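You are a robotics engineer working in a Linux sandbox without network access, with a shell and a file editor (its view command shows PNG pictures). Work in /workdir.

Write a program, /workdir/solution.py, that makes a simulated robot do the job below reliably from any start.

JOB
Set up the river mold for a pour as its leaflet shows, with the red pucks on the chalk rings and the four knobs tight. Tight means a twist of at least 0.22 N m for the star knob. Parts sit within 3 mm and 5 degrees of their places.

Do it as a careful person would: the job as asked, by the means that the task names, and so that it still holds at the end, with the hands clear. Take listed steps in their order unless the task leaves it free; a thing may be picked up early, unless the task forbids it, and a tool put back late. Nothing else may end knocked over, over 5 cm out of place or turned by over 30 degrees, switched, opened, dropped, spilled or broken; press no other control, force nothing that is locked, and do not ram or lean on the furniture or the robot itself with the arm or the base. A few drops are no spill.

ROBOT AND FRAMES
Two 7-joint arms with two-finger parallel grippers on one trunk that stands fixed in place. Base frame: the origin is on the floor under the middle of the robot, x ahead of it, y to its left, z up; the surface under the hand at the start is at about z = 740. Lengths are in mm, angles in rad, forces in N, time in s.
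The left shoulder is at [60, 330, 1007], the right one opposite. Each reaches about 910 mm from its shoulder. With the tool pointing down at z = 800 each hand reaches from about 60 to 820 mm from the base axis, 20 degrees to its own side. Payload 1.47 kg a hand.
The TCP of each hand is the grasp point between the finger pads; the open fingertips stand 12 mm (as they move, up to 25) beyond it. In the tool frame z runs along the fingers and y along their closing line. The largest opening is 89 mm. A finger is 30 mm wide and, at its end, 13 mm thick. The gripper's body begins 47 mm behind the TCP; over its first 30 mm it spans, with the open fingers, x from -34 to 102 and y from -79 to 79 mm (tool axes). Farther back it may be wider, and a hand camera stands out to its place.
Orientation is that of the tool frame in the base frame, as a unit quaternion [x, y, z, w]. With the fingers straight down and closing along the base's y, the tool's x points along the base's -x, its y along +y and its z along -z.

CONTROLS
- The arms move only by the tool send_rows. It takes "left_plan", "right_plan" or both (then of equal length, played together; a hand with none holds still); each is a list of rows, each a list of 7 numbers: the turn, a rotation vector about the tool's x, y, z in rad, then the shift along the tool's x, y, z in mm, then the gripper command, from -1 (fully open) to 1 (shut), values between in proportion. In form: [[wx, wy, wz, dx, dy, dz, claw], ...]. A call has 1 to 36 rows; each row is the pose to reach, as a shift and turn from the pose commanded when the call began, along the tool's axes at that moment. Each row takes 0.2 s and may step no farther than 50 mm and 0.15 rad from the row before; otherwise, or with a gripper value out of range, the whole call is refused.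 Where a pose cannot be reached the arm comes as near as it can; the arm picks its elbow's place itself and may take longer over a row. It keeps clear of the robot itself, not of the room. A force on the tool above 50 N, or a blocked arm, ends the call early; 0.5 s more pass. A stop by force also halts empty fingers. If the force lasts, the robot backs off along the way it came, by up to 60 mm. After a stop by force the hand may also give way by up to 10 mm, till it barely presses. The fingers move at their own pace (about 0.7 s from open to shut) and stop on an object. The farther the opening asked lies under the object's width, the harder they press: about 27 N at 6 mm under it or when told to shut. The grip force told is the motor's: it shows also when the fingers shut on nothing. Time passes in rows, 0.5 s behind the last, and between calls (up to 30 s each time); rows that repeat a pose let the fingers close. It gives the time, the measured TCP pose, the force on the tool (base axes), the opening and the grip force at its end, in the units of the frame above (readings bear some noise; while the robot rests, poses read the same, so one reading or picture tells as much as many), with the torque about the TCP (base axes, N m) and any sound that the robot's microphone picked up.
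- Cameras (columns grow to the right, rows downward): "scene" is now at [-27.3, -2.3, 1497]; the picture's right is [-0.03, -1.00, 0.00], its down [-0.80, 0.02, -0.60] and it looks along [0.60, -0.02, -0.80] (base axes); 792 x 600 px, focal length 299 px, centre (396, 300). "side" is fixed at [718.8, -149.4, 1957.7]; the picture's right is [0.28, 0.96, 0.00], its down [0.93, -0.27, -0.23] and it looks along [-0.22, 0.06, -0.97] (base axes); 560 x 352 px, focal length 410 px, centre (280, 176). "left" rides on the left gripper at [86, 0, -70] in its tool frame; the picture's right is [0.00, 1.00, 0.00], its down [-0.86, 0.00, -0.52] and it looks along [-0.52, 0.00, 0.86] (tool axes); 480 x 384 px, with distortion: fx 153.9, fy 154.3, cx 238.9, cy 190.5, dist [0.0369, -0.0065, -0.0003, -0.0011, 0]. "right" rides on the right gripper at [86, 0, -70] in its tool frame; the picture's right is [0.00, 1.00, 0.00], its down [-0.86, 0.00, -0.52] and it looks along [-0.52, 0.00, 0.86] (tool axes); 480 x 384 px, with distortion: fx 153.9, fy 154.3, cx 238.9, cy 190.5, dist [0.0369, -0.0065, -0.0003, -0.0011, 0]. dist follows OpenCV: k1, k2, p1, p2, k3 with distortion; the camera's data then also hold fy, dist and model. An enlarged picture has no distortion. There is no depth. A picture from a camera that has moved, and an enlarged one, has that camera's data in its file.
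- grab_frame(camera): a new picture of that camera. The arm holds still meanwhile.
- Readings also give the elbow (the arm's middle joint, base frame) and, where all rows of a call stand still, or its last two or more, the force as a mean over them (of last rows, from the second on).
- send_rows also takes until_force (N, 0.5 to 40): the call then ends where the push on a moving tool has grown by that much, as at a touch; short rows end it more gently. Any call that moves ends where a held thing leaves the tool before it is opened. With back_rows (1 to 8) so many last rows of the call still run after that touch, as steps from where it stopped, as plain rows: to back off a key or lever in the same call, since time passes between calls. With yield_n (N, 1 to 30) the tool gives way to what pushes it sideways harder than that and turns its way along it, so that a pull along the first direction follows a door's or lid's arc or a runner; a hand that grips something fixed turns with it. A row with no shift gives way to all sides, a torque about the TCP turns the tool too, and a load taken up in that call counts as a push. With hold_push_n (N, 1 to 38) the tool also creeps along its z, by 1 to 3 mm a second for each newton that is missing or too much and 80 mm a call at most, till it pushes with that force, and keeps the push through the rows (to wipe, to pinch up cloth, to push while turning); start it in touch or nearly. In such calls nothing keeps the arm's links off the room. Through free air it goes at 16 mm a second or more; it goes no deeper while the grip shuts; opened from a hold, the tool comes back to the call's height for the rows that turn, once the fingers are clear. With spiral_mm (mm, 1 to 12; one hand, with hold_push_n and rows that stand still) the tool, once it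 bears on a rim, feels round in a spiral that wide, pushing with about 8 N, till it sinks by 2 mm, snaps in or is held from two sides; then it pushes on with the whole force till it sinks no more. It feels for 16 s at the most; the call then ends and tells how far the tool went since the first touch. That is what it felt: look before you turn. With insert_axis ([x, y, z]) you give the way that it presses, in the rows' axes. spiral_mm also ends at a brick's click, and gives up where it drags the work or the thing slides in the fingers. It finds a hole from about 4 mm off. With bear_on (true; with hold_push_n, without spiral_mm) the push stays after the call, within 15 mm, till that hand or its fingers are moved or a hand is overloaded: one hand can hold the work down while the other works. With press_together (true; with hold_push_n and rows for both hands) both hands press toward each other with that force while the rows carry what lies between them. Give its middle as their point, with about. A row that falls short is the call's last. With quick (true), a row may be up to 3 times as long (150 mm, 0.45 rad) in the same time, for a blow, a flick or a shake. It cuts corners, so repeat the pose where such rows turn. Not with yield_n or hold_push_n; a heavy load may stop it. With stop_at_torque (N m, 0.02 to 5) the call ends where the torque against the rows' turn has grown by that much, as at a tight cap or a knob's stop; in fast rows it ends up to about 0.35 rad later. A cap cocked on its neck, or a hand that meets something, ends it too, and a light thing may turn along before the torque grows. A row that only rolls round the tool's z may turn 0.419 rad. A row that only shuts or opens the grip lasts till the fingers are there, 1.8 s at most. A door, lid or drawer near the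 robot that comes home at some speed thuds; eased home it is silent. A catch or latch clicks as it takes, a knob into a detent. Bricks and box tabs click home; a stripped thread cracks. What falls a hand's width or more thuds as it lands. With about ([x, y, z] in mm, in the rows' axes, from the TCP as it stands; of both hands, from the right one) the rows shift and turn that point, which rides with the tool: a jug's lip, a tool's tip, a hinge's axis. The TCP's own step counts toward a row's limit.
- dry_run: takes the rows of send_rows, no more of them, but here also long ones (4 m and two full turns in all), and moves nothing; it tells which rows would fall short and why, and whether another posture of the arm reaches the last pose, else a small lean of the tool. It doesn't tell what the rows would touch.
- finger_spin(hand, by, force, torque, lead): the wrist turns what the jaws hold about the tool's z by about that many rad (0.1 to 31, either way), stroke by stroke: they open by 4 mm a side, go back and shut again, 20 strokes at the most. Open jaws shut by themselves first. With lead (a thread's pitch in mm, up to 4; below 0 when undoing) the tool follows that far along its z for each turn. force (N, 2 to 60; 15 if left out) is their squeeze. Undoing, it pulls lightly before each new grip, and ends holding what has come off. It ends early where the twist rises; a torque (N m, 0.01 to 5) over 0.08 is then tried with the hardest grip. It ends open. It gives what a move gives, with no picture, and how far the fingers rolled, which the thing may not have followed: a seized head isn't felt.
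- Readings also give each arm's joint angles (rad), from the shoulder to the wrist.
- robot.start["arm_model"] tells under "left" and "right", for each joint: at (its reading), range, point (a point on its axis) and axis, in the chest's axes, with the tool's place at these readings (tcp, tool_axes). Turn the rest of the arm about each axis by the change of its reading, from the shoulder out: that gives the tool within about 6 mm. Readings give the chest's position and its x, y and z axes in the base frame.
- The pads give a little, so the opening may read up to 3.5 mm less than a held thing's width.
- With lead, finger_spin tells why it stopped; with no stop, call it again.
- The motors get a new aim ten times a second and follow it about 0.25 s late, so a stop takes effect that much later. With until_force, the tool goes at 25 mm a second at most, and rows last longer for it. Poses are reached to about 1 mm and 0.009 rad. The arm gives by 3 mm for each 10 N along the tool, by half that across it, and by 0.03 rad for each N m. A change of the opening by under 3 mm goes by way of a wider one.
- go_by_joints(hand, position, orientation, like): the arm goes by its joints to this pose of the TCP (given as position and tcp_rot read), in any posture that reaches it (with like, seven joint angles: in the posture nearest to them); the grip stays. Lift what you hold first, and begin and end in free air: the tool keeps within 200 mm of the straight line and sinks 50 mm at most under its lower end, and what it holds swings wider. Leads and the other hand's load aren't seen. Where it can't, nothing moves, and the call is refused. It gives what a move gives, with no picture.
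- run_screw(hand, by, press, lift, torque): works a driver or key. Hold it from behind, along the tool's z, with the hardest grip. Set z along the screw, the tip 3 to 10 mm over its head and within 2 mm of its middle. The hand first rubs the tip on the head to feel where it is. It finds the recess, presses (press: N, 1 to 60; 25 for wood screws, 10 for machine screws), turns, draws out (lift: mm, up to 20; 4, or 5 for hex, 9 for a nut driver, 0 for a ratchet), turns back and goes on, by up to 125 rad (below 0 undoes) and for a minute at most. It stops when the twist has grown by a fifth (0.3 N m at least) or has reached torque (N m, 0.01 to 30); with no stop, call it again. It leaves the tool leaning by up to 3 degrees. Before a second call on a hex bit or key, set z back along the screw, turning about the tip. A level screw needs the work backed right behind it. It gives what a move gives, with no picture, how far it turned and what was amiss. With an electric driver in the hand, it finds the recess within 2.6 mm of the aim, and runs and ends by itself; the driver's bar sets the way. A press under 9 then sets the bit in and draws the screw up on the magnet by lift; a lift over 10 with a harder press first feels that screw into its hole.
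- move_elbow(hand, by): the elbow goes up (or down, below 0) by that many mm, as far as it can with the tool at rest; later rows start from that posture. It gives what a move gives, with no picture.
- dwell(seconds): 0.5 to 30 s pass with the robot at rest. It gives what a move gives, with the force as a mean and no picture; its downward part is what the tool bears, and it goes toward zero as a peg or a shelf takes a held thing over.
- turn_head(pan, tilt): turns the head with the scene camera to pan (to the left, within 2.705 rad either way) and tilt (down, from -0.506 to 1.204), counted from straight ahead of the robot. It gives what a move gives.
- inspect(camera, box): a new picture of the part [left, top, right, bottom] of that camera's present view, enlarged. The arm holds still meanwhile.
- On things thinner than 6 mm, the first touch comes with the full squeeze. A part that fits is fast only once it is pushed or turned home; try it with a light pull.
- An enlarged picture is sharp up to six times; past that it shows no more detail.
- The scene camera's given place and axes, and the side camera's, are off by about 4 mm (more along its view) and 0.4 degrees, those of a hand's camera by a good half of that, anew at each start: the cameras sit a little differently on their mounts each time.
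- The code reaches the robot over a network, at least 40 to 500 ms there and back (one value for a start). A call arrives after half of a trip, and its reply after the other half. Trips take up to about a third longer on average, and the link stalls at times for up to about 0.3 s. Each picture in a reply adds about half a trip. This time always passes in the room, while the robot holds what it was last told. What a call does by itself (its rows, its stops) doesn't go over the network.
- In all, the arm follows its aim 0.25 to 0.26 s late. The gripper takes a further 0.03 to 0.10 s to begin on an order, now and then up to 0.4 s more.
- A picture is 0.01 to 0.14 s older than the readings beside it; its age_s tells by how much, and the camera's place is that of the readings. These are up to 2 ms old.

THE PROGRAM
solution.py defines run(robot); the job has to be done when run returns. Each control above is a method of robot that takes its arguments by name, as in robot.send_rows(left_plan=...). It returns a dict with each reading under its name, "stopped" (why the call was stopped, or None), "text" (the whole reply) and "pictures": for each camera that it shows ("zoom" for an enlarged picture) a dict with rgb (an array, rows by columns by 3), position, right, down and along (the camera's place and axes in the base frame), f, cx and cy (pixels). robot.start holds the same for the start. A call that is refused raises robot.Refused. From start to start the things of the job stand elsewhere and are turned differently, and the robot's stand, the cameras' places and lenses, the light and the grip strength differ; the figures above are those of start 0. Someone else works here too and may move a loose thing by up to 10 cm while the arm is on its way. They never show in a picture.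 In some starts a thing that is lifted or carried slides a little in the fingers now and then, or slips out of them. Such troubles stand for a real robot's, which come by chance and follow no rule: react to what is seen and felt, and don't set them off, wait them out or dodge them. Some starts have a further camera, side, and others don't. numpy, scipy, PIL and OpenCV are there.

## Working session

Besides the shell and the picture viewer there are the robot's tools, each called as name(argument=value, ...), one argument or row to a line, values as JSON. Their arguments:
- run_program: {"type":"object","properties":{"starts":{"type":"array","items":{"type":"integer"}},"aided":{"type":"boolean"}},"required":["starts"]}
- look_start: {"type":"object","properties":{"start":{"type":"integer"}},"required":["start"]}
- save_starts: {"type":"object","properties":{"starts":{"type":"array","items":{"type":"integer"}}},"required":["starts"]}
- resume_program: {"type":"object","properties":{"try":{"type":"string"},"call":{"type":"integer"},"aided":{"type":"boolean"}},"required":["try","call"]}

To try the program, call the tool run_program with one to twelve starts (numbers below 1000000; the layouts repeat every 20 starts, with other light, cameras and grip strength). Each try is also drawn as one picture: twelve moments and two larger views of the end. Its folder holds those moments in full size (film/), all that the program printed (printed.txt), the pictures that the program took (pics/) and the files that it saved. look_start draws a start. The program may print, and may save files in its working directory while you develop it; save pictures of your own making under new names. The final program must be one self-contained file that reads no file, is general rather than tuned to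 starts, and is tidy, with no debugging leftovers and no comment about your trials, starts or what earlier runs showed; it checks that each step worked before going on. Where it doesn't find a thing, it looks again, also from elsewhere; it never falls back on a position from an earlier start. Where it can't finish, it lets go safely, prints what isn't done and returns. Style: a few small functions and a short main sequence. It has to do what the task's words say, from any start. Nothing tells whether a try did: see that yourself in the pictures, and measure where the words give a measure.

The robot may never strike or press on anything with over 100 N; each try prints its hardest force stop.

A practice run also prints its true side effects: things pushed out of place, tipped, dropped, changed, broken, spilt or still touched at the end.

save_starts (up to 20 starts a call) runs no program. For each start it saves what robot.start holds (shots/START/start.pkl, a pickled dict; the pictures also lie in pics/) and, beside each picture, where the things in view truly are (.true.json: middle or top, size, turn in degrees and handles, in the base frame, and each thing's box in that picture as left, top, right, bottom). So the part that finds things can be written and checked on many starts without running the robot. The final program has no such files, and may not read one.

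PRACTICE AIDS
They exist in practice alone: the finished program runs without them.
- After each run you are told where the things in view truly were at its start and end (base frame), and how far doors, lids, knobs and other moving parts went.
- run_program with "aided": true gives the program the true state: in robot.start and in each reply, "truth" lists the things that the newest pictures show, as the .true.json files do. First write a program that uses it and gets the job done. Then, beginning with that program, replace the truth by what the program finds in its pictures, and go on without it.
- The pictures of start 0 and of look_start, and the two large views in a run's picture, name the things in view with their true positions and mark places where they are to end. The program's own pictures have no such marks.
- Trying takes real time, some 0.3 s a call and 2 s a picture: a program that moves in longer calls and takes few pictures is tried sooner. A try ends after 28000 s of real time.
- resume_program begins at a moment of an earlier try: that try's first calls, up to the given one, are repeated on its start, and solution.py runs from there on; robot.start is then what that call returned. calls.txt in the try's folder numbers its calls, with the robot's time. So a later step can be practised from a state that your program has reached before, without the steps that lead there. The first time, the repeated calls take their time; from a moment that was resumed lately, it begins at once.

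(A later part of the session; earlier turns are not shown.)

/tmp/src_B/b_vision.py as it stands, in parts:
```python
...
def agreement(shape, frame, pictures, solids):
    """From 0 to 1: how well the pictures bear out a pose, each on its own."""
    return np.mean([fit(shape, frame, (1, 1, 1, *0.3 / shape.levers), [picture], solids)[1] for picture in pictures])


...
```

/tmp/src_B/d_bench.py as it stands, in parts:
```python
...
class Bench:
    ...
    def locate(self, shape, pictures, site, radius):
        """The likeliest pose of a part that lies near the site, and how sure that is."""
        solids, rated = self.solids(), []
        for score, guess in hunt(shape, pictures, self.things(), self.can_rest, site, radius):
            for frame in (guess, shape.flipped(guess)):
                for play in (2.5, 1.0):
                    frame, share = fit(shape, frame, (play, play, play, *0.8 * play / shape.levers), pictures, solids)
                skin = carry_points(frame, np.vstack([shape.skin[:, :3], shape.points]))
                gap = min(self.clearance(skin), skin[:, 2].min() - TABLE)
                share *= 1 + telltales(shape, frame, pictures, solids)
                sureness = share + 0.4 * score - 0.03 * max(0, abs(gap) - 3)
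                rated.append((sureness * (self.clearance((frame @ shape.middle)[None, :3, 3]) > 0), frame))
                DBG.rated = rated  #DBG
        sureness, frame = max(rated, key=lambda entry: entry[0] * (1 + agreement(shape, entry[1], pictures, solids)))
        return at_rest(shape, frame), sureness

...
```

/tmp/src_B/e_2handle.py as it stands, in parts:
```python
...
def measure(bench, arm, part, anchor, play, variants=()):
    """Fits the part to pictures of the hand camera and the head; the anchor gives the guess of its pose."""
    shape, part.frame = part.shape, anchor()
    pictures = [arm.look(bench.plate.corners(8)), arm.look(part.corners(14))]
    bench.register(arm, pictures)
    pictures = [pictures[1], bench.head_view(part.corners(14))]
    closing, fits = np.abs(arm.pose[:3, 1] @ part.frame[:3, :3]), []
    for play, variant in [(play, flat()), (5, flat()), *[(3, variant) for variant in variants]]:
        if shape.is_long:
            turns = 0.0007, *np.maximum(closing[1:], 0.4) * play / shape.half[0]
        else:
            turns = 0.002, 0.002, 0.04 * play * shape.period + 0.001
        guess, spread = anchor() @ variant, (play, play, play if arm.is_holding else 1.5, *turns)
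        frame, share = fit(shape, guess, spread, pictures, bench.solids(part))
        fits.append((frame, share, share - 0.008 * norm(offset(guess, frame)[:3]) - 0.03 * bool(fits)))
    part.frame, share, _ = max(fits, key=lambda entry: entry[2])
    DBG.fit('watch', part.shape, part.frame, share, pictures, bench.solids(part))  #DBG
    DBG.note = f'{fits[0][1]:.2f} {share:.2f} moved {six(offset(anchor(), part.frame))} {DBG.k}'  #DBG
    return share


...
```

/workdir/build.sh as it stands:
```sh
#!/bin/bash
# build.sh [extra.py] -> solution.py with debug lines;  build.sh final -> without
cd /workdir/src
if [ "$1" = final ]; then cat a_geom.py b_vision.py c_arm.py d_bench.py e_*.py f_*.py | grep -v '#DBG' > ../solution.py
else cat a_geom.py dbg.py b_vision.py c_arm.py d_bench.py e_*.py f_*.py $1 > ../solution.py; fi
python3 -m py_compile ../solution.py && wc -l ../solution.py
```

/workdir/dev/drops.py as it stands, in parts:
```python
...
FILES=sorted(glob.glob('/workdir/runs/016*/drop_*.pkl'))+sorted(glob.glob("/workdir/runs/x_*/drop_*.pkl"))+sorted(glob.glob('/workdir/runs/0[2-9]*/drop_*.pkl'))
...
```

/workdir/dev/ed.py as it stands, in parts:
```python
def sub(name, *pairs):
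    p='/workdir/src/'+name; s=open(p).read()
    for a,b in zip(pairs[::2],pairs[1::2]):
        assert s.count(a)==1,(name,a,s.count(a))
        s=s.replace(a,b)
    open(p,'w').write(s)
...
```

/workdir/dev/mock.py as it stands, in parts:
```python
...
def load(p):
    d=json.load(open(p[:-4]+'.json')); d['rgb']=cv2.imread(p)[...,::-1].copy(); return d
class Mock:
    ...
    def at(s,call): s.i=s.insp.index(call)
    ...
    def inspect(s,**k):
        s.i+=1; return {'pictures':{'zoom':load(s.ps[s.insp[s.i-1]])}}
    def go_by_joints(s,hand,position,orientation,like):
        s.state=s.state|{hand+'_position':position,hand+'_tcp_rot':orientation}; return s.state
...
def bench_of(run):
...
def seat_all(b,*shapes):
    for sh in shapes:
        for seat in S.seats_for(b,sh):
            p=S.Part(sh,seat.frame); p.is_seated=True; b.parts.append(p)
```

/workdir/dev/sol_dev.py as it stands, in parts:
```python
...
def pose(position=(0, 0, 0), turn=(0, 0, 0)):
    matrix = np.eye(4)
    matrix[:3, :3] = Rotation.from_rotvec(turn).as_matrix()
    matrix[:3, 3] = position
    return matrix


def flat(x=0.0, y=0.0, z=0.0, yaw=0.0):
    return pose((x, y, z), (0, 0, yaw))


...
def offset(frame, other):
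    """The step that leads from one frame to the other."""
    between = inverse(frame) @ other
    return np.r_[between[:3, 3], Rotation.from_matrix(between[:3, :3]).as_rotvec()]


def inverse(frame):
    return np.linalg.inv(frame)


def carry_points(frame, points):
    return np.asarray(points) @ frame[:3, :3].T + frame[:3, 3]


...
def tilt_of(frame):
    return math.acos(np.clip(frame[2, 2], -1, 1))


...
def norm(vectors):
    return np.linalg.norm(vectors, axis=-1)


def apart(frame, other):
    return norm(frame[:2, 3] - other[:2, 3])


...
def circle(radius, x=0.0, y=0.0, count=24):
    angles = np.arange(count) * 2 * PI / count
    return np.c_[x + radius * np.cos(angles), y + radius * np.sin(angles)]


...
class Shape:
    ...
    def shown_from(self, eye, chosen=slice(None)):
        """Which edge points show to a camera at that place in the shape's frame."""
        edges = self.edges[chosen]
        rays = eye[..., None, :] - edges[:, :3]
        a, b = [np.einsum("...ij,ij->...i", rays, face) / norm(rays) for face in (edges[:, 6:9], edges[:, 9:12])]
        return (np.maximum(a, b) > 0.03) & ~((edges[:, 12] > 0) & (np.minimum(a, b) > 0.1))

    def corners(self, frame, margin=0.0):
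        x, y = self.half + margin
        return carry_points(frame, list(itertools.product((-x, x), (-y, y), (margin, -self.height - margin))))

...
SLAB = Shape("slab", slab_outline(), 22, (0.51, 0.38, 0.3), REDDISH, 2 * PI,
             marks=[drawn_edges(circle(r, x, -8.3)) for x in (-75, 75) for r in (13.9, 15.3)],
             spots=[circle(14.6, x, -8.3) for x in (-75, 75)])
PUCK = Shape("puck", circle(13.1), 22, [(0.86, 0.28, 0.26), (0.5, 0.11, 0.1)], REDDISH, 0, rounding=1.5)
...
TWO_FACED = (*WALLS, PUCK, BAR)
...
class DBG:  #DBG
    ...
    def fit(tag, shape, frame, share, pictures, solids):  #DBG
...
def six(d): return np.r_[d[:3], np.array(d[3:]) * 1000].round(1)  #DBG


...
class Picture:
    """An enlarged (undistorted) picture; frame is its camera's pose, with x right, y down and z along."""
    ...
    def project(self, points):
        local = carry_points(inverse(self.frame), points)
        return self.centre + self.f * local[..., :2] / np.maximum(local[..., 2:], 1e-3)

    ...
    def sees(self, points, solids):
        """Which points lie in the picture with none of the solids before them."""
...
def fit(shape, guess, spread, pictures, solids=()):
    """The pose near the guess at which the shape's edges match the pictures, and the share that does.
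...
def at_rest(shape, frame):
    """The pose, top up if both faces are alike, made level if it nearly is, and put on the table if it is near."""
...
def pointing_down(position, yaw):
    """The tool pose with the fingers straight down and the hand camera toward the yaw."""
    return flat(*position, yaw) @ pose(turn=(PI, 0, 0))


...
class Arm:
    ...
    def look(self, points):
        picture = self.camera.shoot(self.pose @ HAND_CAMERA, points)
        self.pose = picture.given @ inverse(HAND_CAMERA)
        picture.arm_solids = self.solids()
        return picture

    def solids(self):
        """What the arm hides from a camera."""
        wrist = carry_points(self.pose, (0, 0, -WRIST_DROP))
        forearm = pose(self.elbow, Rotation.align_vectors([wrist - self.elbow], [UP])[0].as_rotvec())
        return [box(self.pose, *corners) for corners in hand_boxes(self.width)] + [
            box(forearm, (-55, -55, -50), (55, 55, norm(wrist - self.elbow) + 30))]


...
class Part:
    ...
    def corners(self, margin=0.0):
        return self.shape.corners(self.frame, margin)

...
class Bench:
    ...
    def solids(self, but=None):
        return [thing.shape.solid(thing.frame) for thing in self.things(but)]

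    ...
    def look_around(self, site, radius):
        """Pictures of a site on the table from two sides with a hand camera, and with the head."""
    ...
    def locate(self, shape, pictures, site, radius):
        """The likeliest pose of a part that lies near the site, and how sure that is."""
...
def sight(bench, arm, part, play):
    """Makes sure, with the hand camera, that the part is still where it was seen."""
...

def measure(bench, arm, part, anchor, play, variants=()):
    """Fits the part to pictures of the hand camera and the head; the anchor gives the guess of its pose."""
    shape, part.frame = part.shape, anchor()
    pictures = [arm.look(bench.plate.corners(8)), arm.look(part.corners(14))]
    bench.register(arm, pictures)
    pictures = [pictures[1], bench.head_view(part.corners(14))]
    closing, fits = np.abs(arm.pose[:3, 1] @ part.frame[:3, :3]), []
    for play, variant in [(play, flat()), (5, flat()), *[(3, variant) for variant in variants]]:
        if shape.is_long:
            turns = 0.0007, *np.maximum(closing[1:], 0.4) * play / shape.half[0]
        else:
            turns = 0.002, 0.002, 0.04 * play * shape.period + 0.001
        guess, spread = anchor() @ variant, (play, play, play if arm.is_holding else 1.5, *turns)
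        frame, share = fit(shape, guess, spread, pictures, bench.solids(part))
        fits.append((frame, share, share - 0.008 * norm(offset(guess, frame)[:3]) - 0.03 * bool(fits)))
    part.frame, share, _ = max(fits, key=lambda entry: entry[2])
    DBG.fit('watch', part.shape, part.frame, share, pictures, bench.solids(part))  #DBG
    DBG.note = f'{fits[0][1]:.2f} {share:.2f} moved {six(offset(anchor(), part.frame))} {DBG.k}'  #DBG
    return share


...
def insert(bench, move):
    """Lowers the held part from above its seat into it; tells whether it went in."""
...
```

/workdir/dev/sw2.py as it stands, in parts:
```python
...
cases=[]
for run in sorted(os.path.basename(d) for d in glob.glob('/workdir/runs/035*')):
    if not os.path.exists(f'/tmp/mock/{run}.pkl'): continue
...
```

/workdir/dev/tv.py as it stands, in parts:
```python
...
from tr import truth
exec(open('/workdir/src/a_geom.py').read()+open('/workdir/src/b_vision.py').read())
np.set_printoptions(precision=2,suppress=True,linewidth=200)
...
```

View /workdir/dev/a.png

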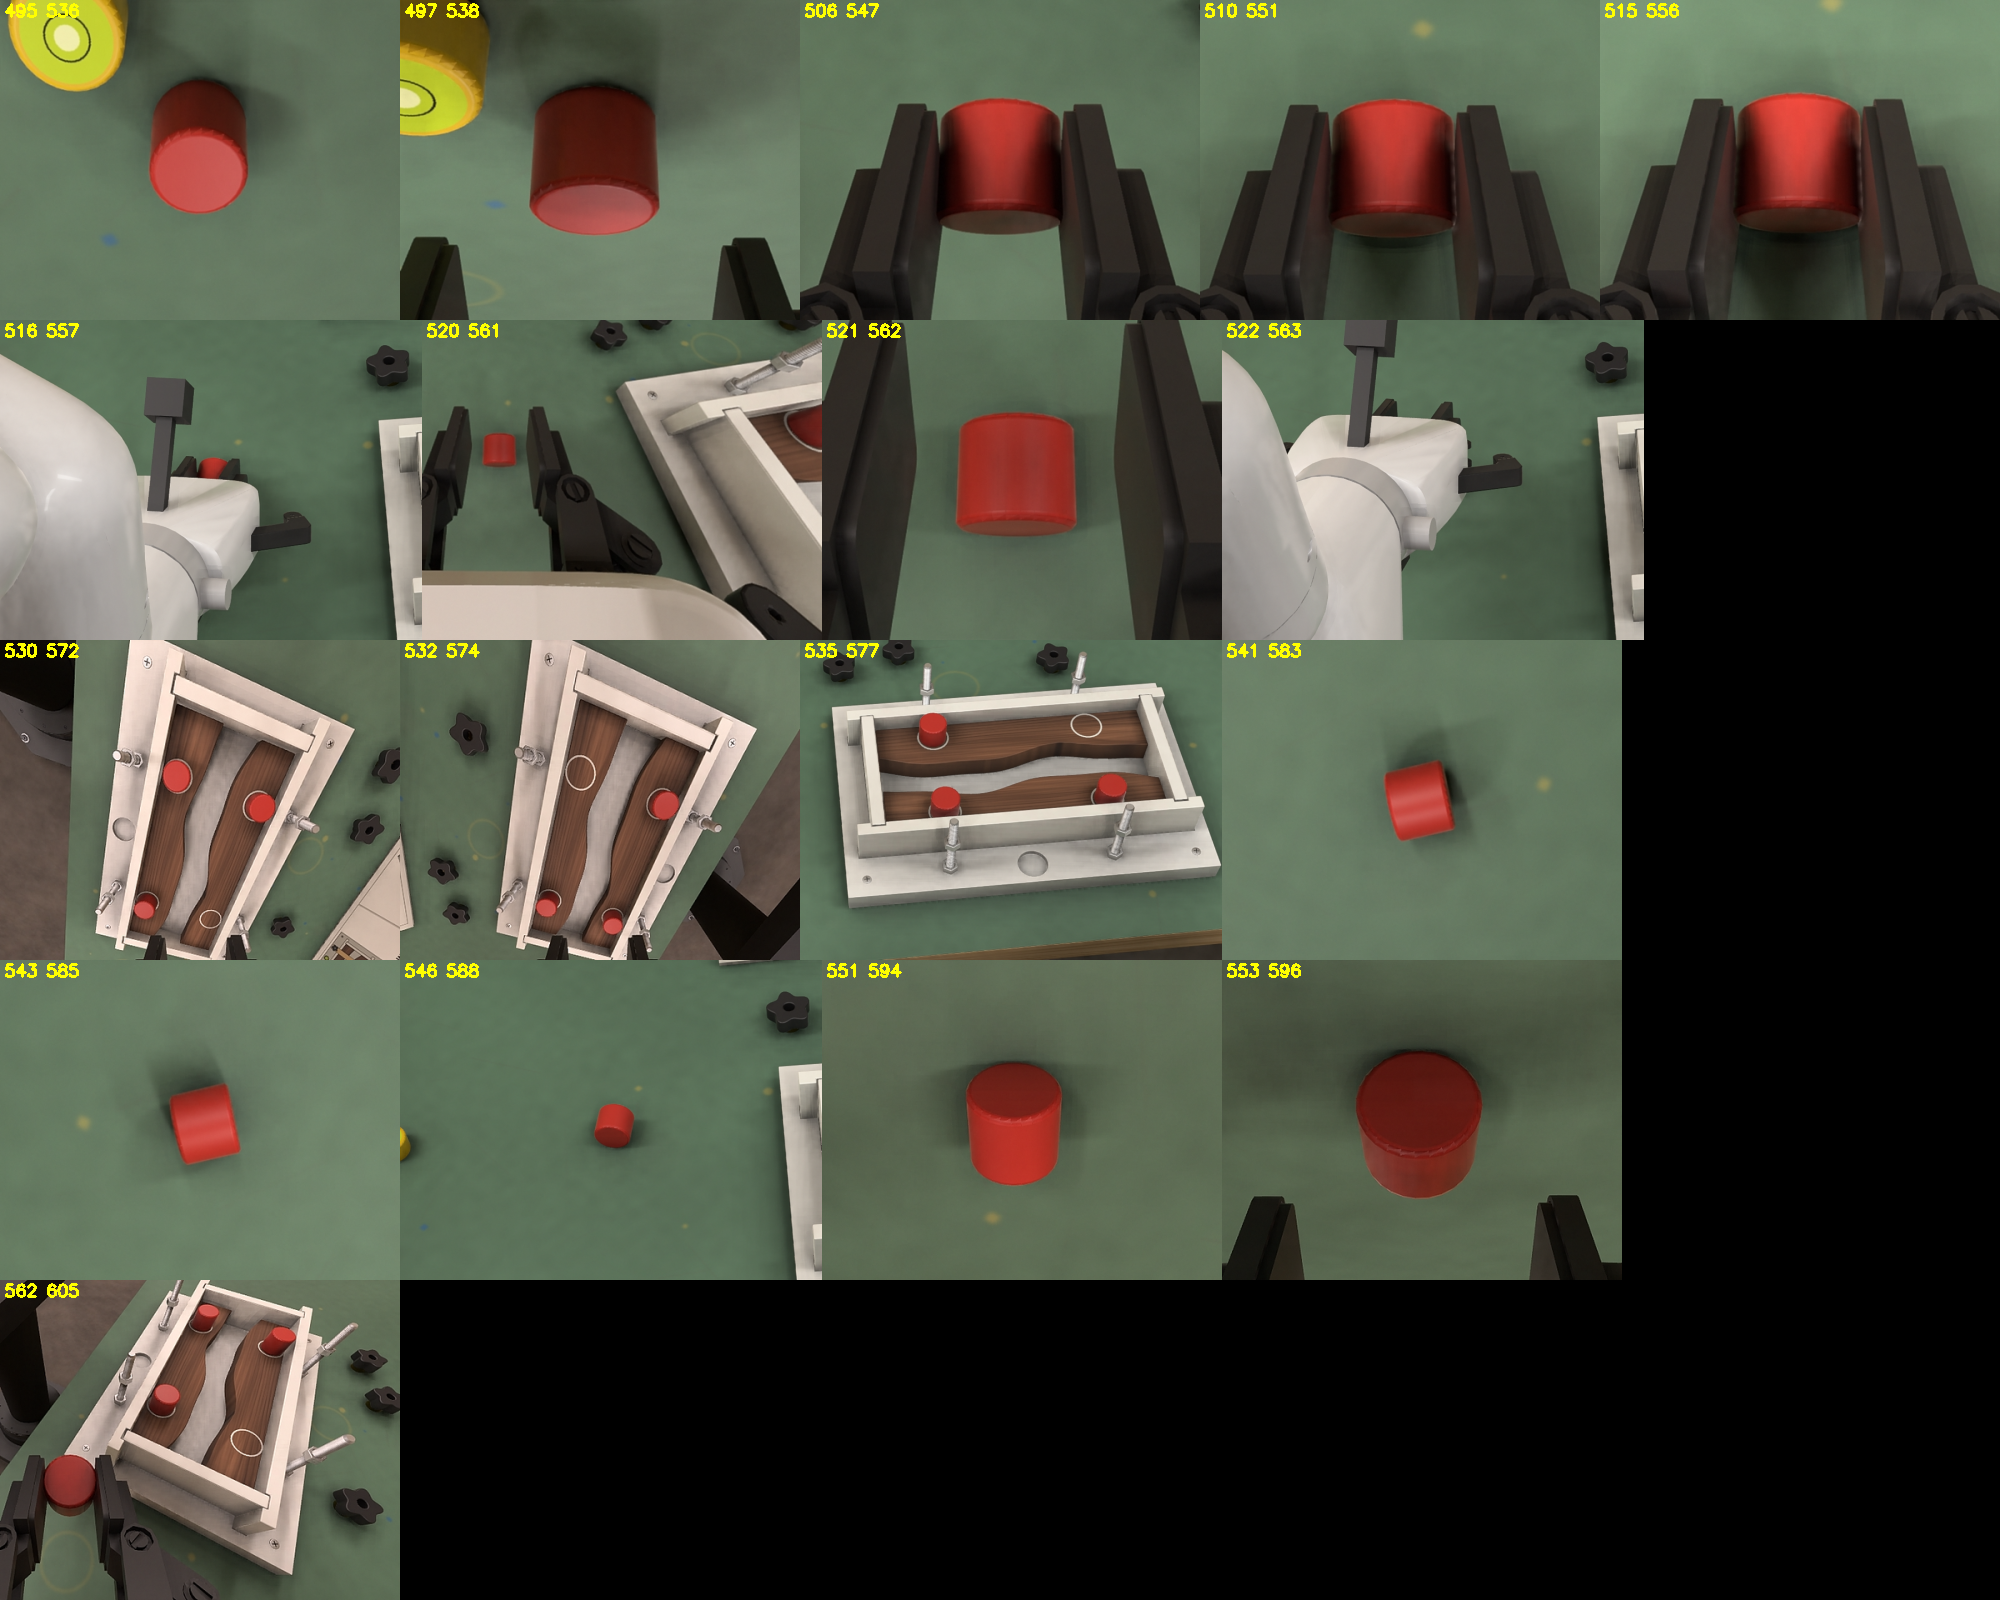

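```bash
cd /workdir/dev && cat near.py | head -40; cat > pk2.py <<'E'
from mock import *
def case(run,call,site):
    r,b=bench_of(run); seat_all(b,S.LONG_WALL,S.SHORT_WALL,S.SLAB)
    r.at(call); pics=b.look_around(np.array(site),60)
    return b,pics
if __name__=='__main__':
    r=Mock('035_start126'); 
    for c in (409,411,414): print(c,load(r.ps[c])['position'])
    site=(np.array(load(r.ps[409])['position'])+load(r.ps[411])['position'])[:2]/2
    b,pics=case('035_start126',409,site)
    b.parts.append(S.Part(S.LEVEL,S.flat(585,274,755)))
    f,s=b.locate(S.PUCK,pics,site,25); print(site,s,S.tilt_of(f))
    for s,f in S.DBG.rated:
        print(round(s,2),(f@S.PUCK.middle)[:3,3].round(1),round(S.tilt_of(f),2),[round(S.fit(S.PUCK,f,(1,1,1,*0.3/S.PUCK.levers),[p],b.solids())[1],2) for p in pics])
    ims=[]
    for f in (max(S.DBG.rated,key=lambda e:e[0]*(1<S.tilt_of(e[1])<2))[1],max(S.DBG.rated,key=lambda e:e[0]*(abs(e[1][2,2])>.9))[1]):
        row=[]
        for p in pics:
            k=4
            im=cv2.resize(np.clip(p.image*230,0,255).astype(np.uint8)[...,::-1],None,fx=k,fy=k,interpolation=cv2.INTER_CUBIC)
            keep=S.PUCK.shown_from(S.carry_points(S.inverse(f),p.frame[:3,3]))&p.sees(S.carry_points(f,S.PUCK.points),b.solids())
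            u=p.project(S.carry_points(f,S.PUCK.points[keep]))*k
            for q in u: cv2.circle(im,(int(q[0]*16-8),int(q[1]*16-8)),30,(255,255,0),-1,cv2.LINE_AA,4)
            m=u.mean(0).astype(int); row.append(cv2.resize(cv2.getRectSubPix(im,(520,520),tuple(map(float,m))),(450,450)))
        ims.append(np.hstack(row))
    cv2.imwrite('/workdir/dev/a.png',np.vstack(ims))
E
python3 pk2.py
```

```text
"""near.py run id1,id2,id3 shape x y: the close look offline"""
import sys,glob,json,cv2,numpy as np,os,time
os.chdir('/tmp')
sys.path.insert(0,'/workdir/dev')
import sol_dev as S
from sol_dev import *
def load(run,ids):
    d=glob.glob(f'/workdir/runs/{run}*')[0]; out=[]
    for i in ids:
        j=json.load(open(f'{d}/pics/{i:03d}_zoom.json')); j['rgb']=cv2.imread(f'{d}/pics/{i:03d}_zoom.png')[...,::-1]
        out.append(Picture(j))
    return out
def bench(X,Y):
    b=Bench.__new__(Bench); b.plate=Part(PLATE,flat(X,Y,759)); b.studs=[]; b.parts=[]; b.leaflet=None
    return b
if __name__=='__main__':
    pics=load('031_start80',[429,432,435]); b=bench(515,-80)
    b.parts.append(Part(PUCK,flat(592,349,762)))
    for site in [(653,356),(655,358),(651,354),(654,352)]:
        t=time.time()
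        found=hunt(PUCK,pics,b.things(),b.can_rest,np.array(site,float),25)
        print([(round(s,2),round(tilt_of(f),2),(f@PUCK.middle)[:3,3].round()) for s,f in found])
        f,s=b.locate(PUCK,pics,np.array(site,float),25)
        print(round(s,2),round(tilt_of(f),2),(f@PUCK.middle)[:3,3],[(round(s,2),round(tilt_of(f),2)) for s,f in DBG.rated],time.time()-t)
409 [583.3, 317.7, 1051.6]
411 [552.6, 149.8, 1051.6]
414 [-27.8, -7.4, 1496.8]
[567.95 233.75] 0.8895033344841409 3.7549743558031996e-07
0.83 [568.2 234.  751.1] 3.08 [np.float64(0.72), np.float64(0.65), np.float64(0.84)]
0.89 [568.2 234.5 751. ] 0.01 [np.float64(0.72), np.float64(0.74), np.float64(0.92)]
0.84 [568.8 233.6 750.8] 0.02 [np.float64(0.74), np.float64(0.65), np.float64(0.87)]
0.89 [568.5 233.5 751.1] 3.1 [np.float64(0.76), np.float64(0.71), np.float64(0.87)]
0.84 [568.7 233.5 751.1] 3.11 [np.float64(0.75), np.float64(0.67), np.float64(0.88)]
0.77 [568.3 234.1 751.1] 0.03 [np.float64(0.72), np.float64(0.65), np.float64(0.87)]
0.81 [568.8 233.2 750.9] 0.01 [np.float64(0.74), np.float64(0.79), np.float64(0.94)]
0.8 [568.5 233.2 750.1] 3.1 [np.float64(0.74), np.float64(0.72), np.float64(0.85)]
0.95 [566.8 234.1 752.6] 1.54 [np.float64(0.26), np.float64(0.3), np.float64(0.86)]
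0.97 [566.9 234.2 752.5] 1.61 [np.float64(0.24), np.float64(0.24), np.float64(0.88)]
0.8 [568.3 232.7 750.6] 0.58 [np.float64(0.75), np.float64(0.37), np.float64(0.33)]
0.76 [568.7 232.6 750.6] 2.55 [np.float64(0.66), np.float64(0.44), np.float64(0.29)]
0.98 [568.8 234.9 750.2] 1.7 [np.float64(0.3), np.float64(0.25), np.float64(0.94)]
0.99 [569.3 235.1 749.6] 1.49 [np.float64(0.19), np.float64(0.28), np.float64(0.97)]
0.73 [568.4 232.7 750.7] 2.56 [np.float64(0.68), np.float64(0.41), np.float64(0.27)]
0.73 [568.5 232.6 750.7] 0.58 [np.float64(0.67), np.float64(0.4), np.float64(0.27)]
```

View /workdir/dev/a.png

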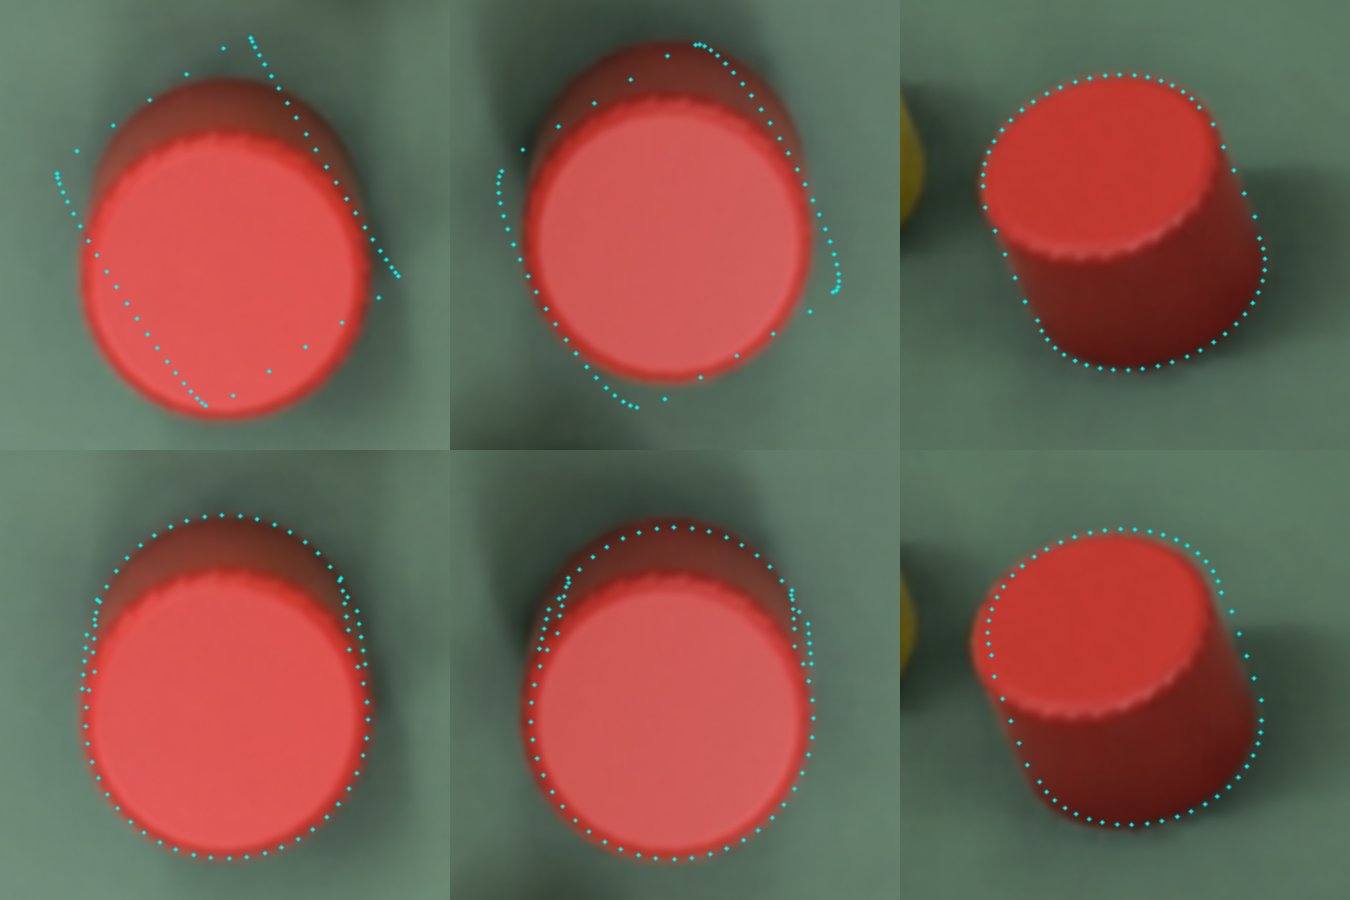

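```bash
cd /workdir/dev; cat h2.py; cat drops.py | head -60
```

```text
import sys; sys.path.insert(0,'/workdir/dev')
import os
from drops import *
os.makedirs('/tmp/h',exist_ok=True); os.chdir('/tmp/h')
print(len(FILES),flush=True)
for i in range(len(FILES)):
    b,shape,site,pics,tr=load(i)
    if not tr: continue
    g,q=b.locate(shape,pics,site[:2],25 if 'x_near' in FILES[i] else 220)
    q0,g0=max(DBG.rated,key=lambda r:r[0]); g0=at_rest(shape,g0); out=[]
    for g,q in ((g0,q0),(g,q)):
        m=(g@shape.middle)[:3,3]; tilt=np.degrees(tilt_of(g))
        t=min(tr,key=lambda t:norm(np.array(t['centre'])-m))
        e=norm(np.array(t['centre'])-m); dt=abs(tilt-t['tilt'])
        if shape in TWO_FACED: dt=min(dt,abs(180-tilt-t['tilt']))
        out.append(f"{'OK ' if e<5 and dt<12 else 'BAD'} {q:.2f} err {e:.0f} tilt {tilt:.0f}/{t['tilt']}")
    print(i,shape.name,'|',' | '.join(out),flush=True)
import sys,glob,pickle,time
exec(open('/workdir/dev/sol_dev.py').read())
DBG.say=lambda *a:0
SH={s.name:s for s in list(globals().values()) if isinstance(s,Shape)}
NM={'long wall':'long mold wall','short wall':'short mold wall','slab':'walnut slab','clamp bar':'clamp bar','puck':'hold-down puck','level':'bubble level','knob':'star knob'}
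FILES=sorted(glob.glob('/workdir/runs/016*/drop_*.pkl'))+sorted(glob.glob("/workdir/runs/x_*/drop_*.pkl"))+sorted(glob.glob('/workdir/runs/0[2-9]*/drop_*.pkl'))
def load(i):
    d=pickle.load(open(FILES[i],'rb')); pics=[]
    for q in d['pics']:
        p=Picture.__new__(Picture); p.__dict__.update(q); p.image=p.image.astype(np.float32); pics.append(p)
    b=Bench.__new__(Bench); th=[Part(SH[n],f) for n,f in d['things']]
    b.plate,b.studs,b.parts,b.leaflet=th[0],th[1:9],th[9:],d['leaflet']
    shape=SH[d['shape']]
    known=[p.frame[:3,3] for p in b.parts if p.shape is shape]
    tr=[t for t in d['truth'] if t['name']==NM[shape.name] and all(norm(np.array(t['centre'][:2])-k[:2])>4 for k in known)]
    return b,shape,d['site'],pics,tr
def rgb(p): return np.clip(p.image*215,0,255).astype(np.uint8)[...,::-1].copy()
if __name__=='__main__':
    ims=[]
    for i in range(len(FILES)):
        b,shape,site,pics,tr=load(i)
        if shape.half[0]>30 or not tr: continue
        for t in tr[-1:] if len(tr)==1 else [min(tr,key=lambda t:norm(np.array(t['centre'][:2])-site[:2]))]:
            row=[]
            for p in pics:
                u=p.project(np.array(t['centre'],float)); s=int(60*p.f/norm(p.frame[:3,3]-t['centre']))
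                row.append(cv2.resize(cv2.getRectSubPix(rgb(p),(s,s),tuple(map(float,u))),(130,130),interpolation=cv2.INTER_CUBIC))
            im=np.hstack(row); cv2.putText(im,f"{i} {shape.name} t{t['tilt']} z{t['centre'][2]:.0f} d{norm(np.array(t['centre'][:2])-site[:2]):.0f}",(2,12),0,0.45,(0,255,255),1); ims.append(im)
    while len(ims)%5: ims.append(ims[0]*0)
    cv2.imwrite('/workdir/dev/a.png',np.vstack([np.hstack(ims[i:i+5]) for i in range(0,len(ims),5)]))
    print([(p.image.shape,round(p.f)) for p in pics])
```

```bash
cd /workdir/dev && cat > h3.py <<'E'
"""h3.py k n: caches the rated poses of the drop cases k, k+n, ... (small parts first)"""
import sys; sys.path.insert(0,'/workdir/dev')
import os
from drops import *
os.makedirs('/tmp/h',exist_ok=True); os.chdir('/tmp/h')
k,n=int(sys.argv[1]),int(sys.argv[2])
names=[pickle.load(open(f,'rb'))['shape'] for f in FILES]
order=sorted(range(len(FILES)),key=lambda i:(names[i] not in('puck','level'),names[i]!='knob','x_near' not in FILES[i]))
for i in order[k::n]:
    b,shape,site,pics,tr=load(i)
    if not tr: continue
    b.locate(shape,pics,site[:2],25 if 'x_near' in FILES[i] else 220); rows=[]
    for q,g in DBG.rated:
        per=[fit(shape,g,(1,1,1,*0.3/shape.levers),[p],b.solids())[1] for p in pics]
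        g=at_rest(shape,g); m=(g@shape.middle)[:3,3]; tilt=np.degrees(tilt_of(g))
        t=min(tr,key=lambda t:norm(np.array(t['centre'])-m))
        e=norm(np.array(t['centre'])-m); dt=abs(tilt-t['tilt'])
        if shape in TWO_FACED: dt=min(dt,abs(180-tilt-t['tilt']))
        rows.append((q,per,e,dt))
    pickle.dump((shape.name,'x_near' in FILES[i],rows),open(f'/tmp/h/r{i}.pkl','wb'))
E
cat > h4.py <<'E'
import glob,pickle,numpy as np
rules={'q':lambda q,p:q,'1+':lambda q,p:q*(1+np.mean(p)),'.3+':lambda q,p:q*(.3+np.mean(p)),'0+':lambda q,p:q*np.mean(p),'geo':lambda q,p:q*np.prod(np.add(p,.1))**(1/3)}
tot={k:0 for k in rules}; n=0
for f in sorted(glob.glob('/tmp/h/r*.pkl')):
    name,near,rows=pickle.load(open(f,'rb')); n+=1; out={}
    for k,r in rules.items():
        good=[r(q,p) for q,p,e,dt in rows if e<5 and dt<12]; bad=[r(q,p) for q,p,e,dt in rows if not(e<5 and dt<12)]
        out[k]=max(good,default=0)/max(max(bad,default=0),1e-2); tot[k]+=out[k]>1
    if 0<min(out.values())<1.1: print(f[7:-4],name,near,{k:round(float(v),2) for k,v in out.items()})
print(n,tot)
E
export OMP_NUM_THREADS=1 OPENBLAS_NUM_THREADS=1; (nohup python3 h3.py 0 2 >/tmp/h3a.txt 2>&1 &); (nohup python3 h3.py 1 2 >/tmp/h3b.txt 2>&1 &); sleep 540; python3 h4.py; cat /tmp/h3a.txt
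```

```text
r28 level False {'q': 1.11, '1+': 1.04, '.3+': 0.99, '0+': 0.96, 'geo': 0.97}
r34 level False {'q': 1.19, '1+': 1.1, '.3+': 1.04, '0+': 1.0, 'geo': 1.01}
r6 level False {'q': 1.14, '1+': 1.04, '.3+': 0.98, '0+': 0.93, 'geo': 0.95}
r92 puck False {'q': 1.09, '1+': 1.2, '.3+': 1.26, '0+': 1.32, 'geo': 1.3}
23 {'q': np.int64(20), '1+': np.int64(20), '.3+': np.int64(18), '0+': np.int64(17), 'geo': np.int64(18)}
```

```bash
cd /workdir/dev; md5sum ../solution.py final_B.py; pgrep -af h3.py; ls /tmp/h/r*.pkl | wc -l; sed -i "s|'geo':lambda q,p:q\*np.prod(np.add(p,.1))\*\*(1/3)|'even':lambda q,p:q*np.mean(p)/(max(p)+1e-6),'e.5':lambda q,p:q*(.5+np.mean(p))/(.5+max(p)),'sub':lambda q,p:q-.5*(max(p)-np.mean(p))|; s/'.3+':lambda q,p:q\*(.3+np.mean(p)),//" h4.py && python3 h4.py
```

```text
f24bde5942bb6ab747ec8863762d2a95  ../solution.py
f24bde5942bb6ab747ec8863762d2a95  final_B.py
41
r102 puck False {'q': 1.03, '1+': 1.15, '0+': 1.38, 'even': 1.14, 'e.5': 1.08, 'sub': 1.05}
r11 knob False {'q': 1.12, '1+': 1.18, '0+': 1.27, 'even': 1.09, 'e.5': 1.1, 'sub': 1.11}
r28 level False {'q': 1.11, '1+': 1.04, '0+': 0.96, 'even': 1.08, 'e.5': 1.1, 'sub': 1.12}
r34 level False {'q': 1.19, '1+': 1.1, '0+': 1.0, 'even': 1.12, 'e.5': 1.15, 'sub': 1.18}
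r6 level False {'q': 1.14, '1+': 1.04, '0+': 0.93, 'even': 1.09, 'e.5': 1.11, 'sub': 1.13}
r72 level False {'q': 1.16, '1+': 1.24, '0+': 1.35, 'even': 1.03, 'e.5': 1.09, 'sub': 1.13}
r92 puck False {'q': 1.09, '1+': 1.2, '0+': 1.32, 'even': 1.14, 'e.5': 1.12, 'sub': 1.11}
41 {'q': np.int64(37), '1+': np.int64(37), '0+': np.int64(34), 'even': np.int64(37), 'e.5': np.int64(37), 'sub': np.int64(37)}
```

```bash
cd /workdir/dev && pkill -f h3.py; cat > pk3.py <<'E'
from pk2 import *
import near
rules={'1+':lambda q,p:q*(1+np.mean(p)),'even':lambda q,p:q*np.mean(p)/(max(p)+1e-6),'e.5':lambda q,p:q*(.5+np.mean(p))/(.5+max(p))}
if sys.argv[1]=='126':
    b,pics=case('035_start126',409,(568,234)); b.parts.append(S.Part(S.LEVEL,S.flat(585,274,755))); site=np.array([568.,234])
else:
    r,b=bench_of('031_start80'); site=np.array([653.,356]); b.parts.append(S.Part(S.PUCK,S.flat(592,349,762)))
    c=[c for c,p in r.ps.items() if p.endswith('429_zoom.png')][0]; r.at(c); pics=b.look_around(site,60)
for d in [(0,0),(1,.5),(-.7,1),(.4,-1.2),(-1,-1),(2,1),(.2,.3),(-.3,.1)]:
    b.locate(S.PUCK,pics,site+d,25)
    rows=[(q,[S.fit(S.PUCK,f,(1,1,1,*0.3/S.PUCK.levers),[p],b.solids())[1] for p in pics],abs(f[2,2])>.98) for q,f in S.DBG.rated]
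    print(sys.argv[1],d,sum(x[2] for x in rows),{k:round(float(max([f(q,p) for q,p,g in rows if g],default=0)/max([f(q,p) for q,p,g in rows if not g],default=.01)),2) for k,f in rules.items()},flush=True)
E
export OMP_NUM_THREADS=1 OPENBLAS_NUM_THREADS=1; python3 pk3.py 126 & python3 pk3.py 80; wait
```

```text
126 (0, 0) 8 {'1+': 1.05, 'even': 1.46, 'e.5': 1.17}
126 (1, 0.5) 8 {'1+': 1.18, 'even': 1.68, 'e.5': 1.32}
80 (0, 0) 8 {'1+': 1.27, 'even': 1.77, 'e.5': 1.43}
126 (-0.7, 1) 8 {'1+': 1.15, 'even': 1.64, 'e.5': 1.28}
80 (1, 0.5) 8 {'1+': 1.23, 'even': 1.26, 'e.5': 1.22}
126 (0.4, -1.2) 8 {'1+': 0.95, 'even': 1.36, 'e.5': 1.09}
80 (-0.7, 1) 8 {'1+': 1.19, 'even': 1.67, 'e.5': 1.34}
126 (-1, -1) 8 {'1+': 0.96, 'even': 1.37, 'e.5': 1.09}
80 (0.4, -1.2) 8 {'1+': 1.22, 'even': 1.48, 'e.5': 1.34}
126 (2, 1) 8 {'1+': 1.06, 'even': 1.54, 'e.5': 1.22}
80 (-1, -1) 8 {'1+': 1.21, 'even': 1.48, 'e.5': 1.32}
80 (2, 1) 8 {'1+': 1.18, 'even': 1.57, 'e.5': 1.3}
126 (0.2, 0.3) 8 {'1+': 1.03, 'even': 1.48, 'e.5': 1.17}
80 (0.2, 0.3) 8 {'1+': 1.24, 'even': 1.62, 'e.5': 1.32}
126 (-0.3, 0.1) 8 {'1+': 1.01, 'even': 1.45, 'e.5': 1.15}
80 (-0.3, 0.1) 8 {'1+': 1.2, 'even': 1.3, 'e.5': 1.26}
```

```bash
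cd /workdir/dev && export OMP_NUM_THREADS=1 OPENBLAS_NUM_THREADS=1; sed -i "s/^for i in order\[k::n\]:/for i in [i for i in order if not os.path.exists(f'\/tmp\/h\/r{i}.pkl')][k::n]:/" h3.py; (nohup python3 h3.py 0 1 >/tmp/h3a.txt 2>&1 &); cat > slab4.py <<'E'
from mock import *
import re,inspect
src=inspect.getsource(S.measure)
def variant(z):
    ns=S.__dict__; exec(src.replace('else 1.5',f'else {z}').replace('def measure',f'def measure_v'),ns); return ns['measure_v']
ms=[variant(z) for z in (1.5,.3,.1)]
S.DBG.fit=lambda *a:0
for run in sorted(os.path.basename(d) for d in glob.glob('/workdir/runs/035*')):
    r,b=bench_of(run); seat_all(b,S.LONG_WALL,S.SHORT_WALL,S.SLAB)
    slabs=[p for p in b.parts if p.shape is S.SLAB]; seats=[p.frame.copy() for p in slabs]
    t=''.join({'inspect':'i','go_by_joints':'g'}.get(k,'s') for c,k in r.calls); last={}
    for m in re.finditer('gssisssiiii',t):
        c=m.start()+8; tool=S.Picture(load(r.ps[c])).given@S.inverse(S.HAND_CAMERA)
        for k in (0,1):
            if S.apart(tool,seats[k])<25: last[k]=c
    for k,c in sorted(last.items()):
        best=None
        for arm in b.arms:
            r.at(c+1); p=arm.look(b.plate.corners(8))
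            f,sh=S.fit(S.PLATE,b.mold,(2,2,2,.005,.005,.005),[p],b.solids(b.plate))
            e=S.norm(S.offset(b.mold,f)*[1,1,1,200,200,200])
            if best is None or e<best[0]: best=(e,arm)
        arm=best[1]; out=[]
        for me in ms:
            for a in b.arms: a.pose=S.pointing_down((250,560*a.sign,1000),0)
            arm.width=49; slab=slabs[k]; slab.frame=seats[k].copy()
            r.at(c); S.sight(b,arm,slab,5.0); g=slab.frame.copy(); sh=me(b,arm,slab,lambda:g,1.5)
            out.append(f'{sh:.2f} {S.six(S.offset(seats[k],slab.frame))[[0,1,2]]}')
        slab.frame=seats[k].copy(); print(run[-3:],k,' | '.join(out),flush=True)
E
python3 slab4.py
```

```text
120 0 0.79 [ 0.8 -0.6 -0.2] | 0.79 [ 0.8 -0.6 -0.2] | 0.79 [ 0.9 -0.5 -0.1]
120 1 0.67 [-0.1  1.7 -1.8] | 0.63 [-0.1  2.  -0.7] | 0.60 [ 0.   2.2 -0.1]
121 0 0.64 [-1.4 -1.1 -0.9] | 0.64 [-1.4 -0.6 -0.4] | 0.63 [-1.4 -0.4 -0.1]
121 1 0.65 [-0.6 -0.3  0.2] | 0.64 [-0.6 -0.3  0.1] | 0.65 [-0.6 -0.2  0. ]
122 0 0.77 [ 1.2  0.5 -0.2] | 0.77 [ 1.2  0.6 -0.2] | 0.78 [ 1.2  0.7 -0. ]
122 1 0.77 [-0.2  0.3  0.2] | 0.77 [-0.2  0.3  0.1] | 0.77 [-0.2  0.4  0. ]
123 0 0.77 [ 0.6 -0.2 -0.1] | 0.77 [ 0.6 -0.2 -0. ] | 0.77 [ 0.6 -0.1 -0. ]
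123 1 0.65 [ 0.6  0.8 -1. ] | 0.55 [-0.7  1.5  0.1] | 0.55 [-0.7  1.5  0. ]
124 0 0.80 [ 0.9  0.  -0. ] | 0.80 [ 0.9  0.1 -0. ] | 0.80 [ 0.9  0.1 -0. ]
124 1 0.80 [1.1 0.2 0.1] | 0.80 [1.1 0.2 0. ] | 0.80 [1.1 0.2 0. ]
125 0 0.60 [ 0.3  0.8 -1.3] | 0.58 [ 0.3  1.5 -0.3] | 0.56 [ 0.3  1.7 -0. ]
125 1 0.56 [-0.7  6.8 -1.3] | 0.52 [-0.7  7.4 -0.2] | 0.52 [-0.7  7.4 -0. ]
126 0 0.73 [-1.2  0.5 -0.4] | 0.74 [-1.2  0.6 -0.2] | 0.74 [-1.2  0.7 -0.1]
126 1 0.44 [ 1.4 -0.2 -0.8] | 0.42 [ 1.3 -0.1 -0.1] | 0.42 [ 1.2 -0.1 -0. ]
127 0 0.73 [-0.5 -0.6 -0.8] | 0.73 [-0.5 -0.5 -0.6] | 0.68 [-0.5 -0.2 -0.2]
127 1 0.56 [-1.  -0.9  0.1] | 0.56 [-1.  -0.9  0.1] | 0.57 [-1.  -0.9  0. ]
128 0 0.79 [ 1.  -0.5 -0.2] | 0.79 [ 1.  -0.5 -0.1] | 0.79 [ 1.  -0.4 -0. ]
128 1 0.78 [ 1.2  0.4 -0.9] | 0.80 [ 1.2  0.2 -0.4] | 0.77 [ 1.2  0.  -0. ]
129 0 0.78 [ 0.2 -0.8 -0.4] | 0.77 [ 0.2 -0.7 -0.2] | 0.77 [ 0.2 -0.6 -0.1]
129 1 0.78 [ 0.8 -0.   0. ] | 0.78 [0.8 0.  0. ] | 0.78 [0.8 0.  0. ]
130 0 0.77 [ 0.  -0.8 -0.5] | 0.78 [ 0.  -0.8 -0.4] | 0.78 [ 0.  -0.7 -0.2]
130 1 0.69 [-0.5  0.6  0.3] | 0.69 [-0.5  0.6  0.2] | 0.68 [-0.5  0.6  0.1]
131 0 0.76 [ 0.6 -0.4 -0.1] | 0.76 [ 0.6 -0.4 -0.1] | 0.76 [ 0.6 -0.3 -0. ]
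131 1 0.68 [-0.7 -0.   0.6] | 0.68 [-0.7  0.   0.3] | 0.67 [-0.7  0.1  0.1]
```

```bash
cd /workdir && python3 - <<'E'
import sys
sys.path.insert(0,'/workdir/dev')
from ed import sub
sub('b_vision.py', '''    """From 0 to 1: how well the pictures bear out a pose, each on its own."""
    return np.mean([fit(shape, frame, (1, 1, 1, *0.3 / shape.levers), [picture], solids)[1] for picture in pictures])
''', '''    """From 0 to 1: how evenly the pictures, each on its own, bear out a pose."""
    shares = [fit(shape, frame, (1, 1, 1, *0.3 / shape.levers), [picture], solids)[1] for picture in pictures]
    return (np.mean(shares) + 0.2) / (max(shares) + 0.2)
''')
sub('d_bench.py', "entry[0] * (1 + agreement(shape, entry[1], pictures, solids)))", "entry[0] * agreement(shape, entry[1], pictures, solids))")
sub('e_2handle.py', '''    closing, fits = np.abs(arm.pose[:3, 1] @ part.frame[:3, :3]), []
''', '''    closing, fits = np.abs(arm.pose[:3, 1] @ part.frame[:3, :3]), []
    resting_play = 0.2 if shape is SLAB else 1.5
''', "play if arm.is_holding else 1.5, *turns)", "play if arm.is_holding else resting_play, *turns)")
E
cd dev; sed -i "s|'0+':lambda q,p:q\*np.mean(p),|'e.2':lambda q,p:q*(.2+np.mean(p))/(.2+max(p)),|" h4.py; sleep 480; pgrep -af h3.py; python3 h4.py
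```

```text
r102 puck False {'q': 1.03, '1+': 1.15, 'e.2': 1.11, 'even': 1.14, 'e.5': 1.08, 'sub': 1.05}
r11 knob False {'q': 1.12, '1+': 1.18, 'e.2': 1.09, 'even': 1.09, 'e.5': 1.1, 'sub': 1.11}
r28 level False {'q': 1.11, '1+': 1.04, 'e.2': 1.09, 'even': 1.08, 'e.5': 1.1, 'sub': 1.12}
r30 knob False {'q': 1.0, '1+': 0.98, 'e.2': 1.01, 'even': 1.01, 'e.5': 1.01, 'sub': 1.0}
r34 level False {'q': 1.19, '1+': 1.1, 'e.2': 1.13, 'even': 1.12, 'e.5': 1.15, 'sub': 1.18}
r6 level False {'q': 1.14, '1+': 1.04, 'e.2': 1.1, 'even': 1.09, 'e.5': 1.11, 'sub': 1.13}
r60 knob False {'q': 1.08, '1+': 1.14, 'e.2': 1.08, 'even': 1.09, 'e.5': 1.08, 'sub': 1.08}
r72 level False {'q': 1.16, '1+': 1.24, 'e.2': 1.06, 'even': 1.03, 'e.5': 1.09, 'sub': 1.13}
r92 puck False {'q': 1.09, '1+': 1.2, 'e.2': 1.13, 'even': 1.14, 'e.5': 1.12, 'sub': 1.11}
54 {'q': np.int64(47), '1+': np.int64(47), 'e.2': np.int64(48), 'even': np.int64(48), 'e.5': np.int64(48), 'sub': np.int64(48)}
```

```bash
cd /workdir && renice -n 19 -p $(pgrep -f h3.py) >/dev/null; ./build.sh final && awk 'length>120' solution.py | wc -l; grep -c DBG solution.py; diff solution.py dev/final_B.py; cp solution.py dev/final_C.py; rm -rf /tmp/src_C; cp -r src /tmp/src_C; md5sum solution.py
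```

```text
1767 ../solution.py
0
0
440,442c440,441
<     """From 0 to 1: how evenly the pictures, each on its own, bear out a pose."""
<     shares = [fit(shape, frame, (1, 1, 1, *0.3 / shape.levers), [picture], solids)[1] for picture in pictures]
<     return (np.mean(shares) + 0.2) / (max(shares) + 0.2)
---
>     """From 0 to 1: how well the pictures bear out a pose, each on its own."""
>     return np.mean([fit(shape, frame, (1, 1, 1, *0.3 / shape.levers), [picture], solids)[1] for picture in pictures])
1028c1027
<         sureness, frame = max(rated, key=lambda entry: entry[0] * agreement(shape, entry[1], pictures, solids))
---
>         sureness, frame = max(rated, key=lambda entry: entry[0] * (1 + agreement(shape, entry[1], pictures, solids)))
1510d1508
<     resting_play = 0.2 if shape is SLAB else 1.5
1516c1514
<         guess, spread = anchor() @ variant, (play, play, play if arm.is_holding else resting_play, *turns)
---
>         guess, spread = anchor() @ variant, (play, play, play if arm.is_holding else 1.5, *turns)
10218432174165e6b46aa709013e0d7e  solution.py
bash: renice: command not found
```

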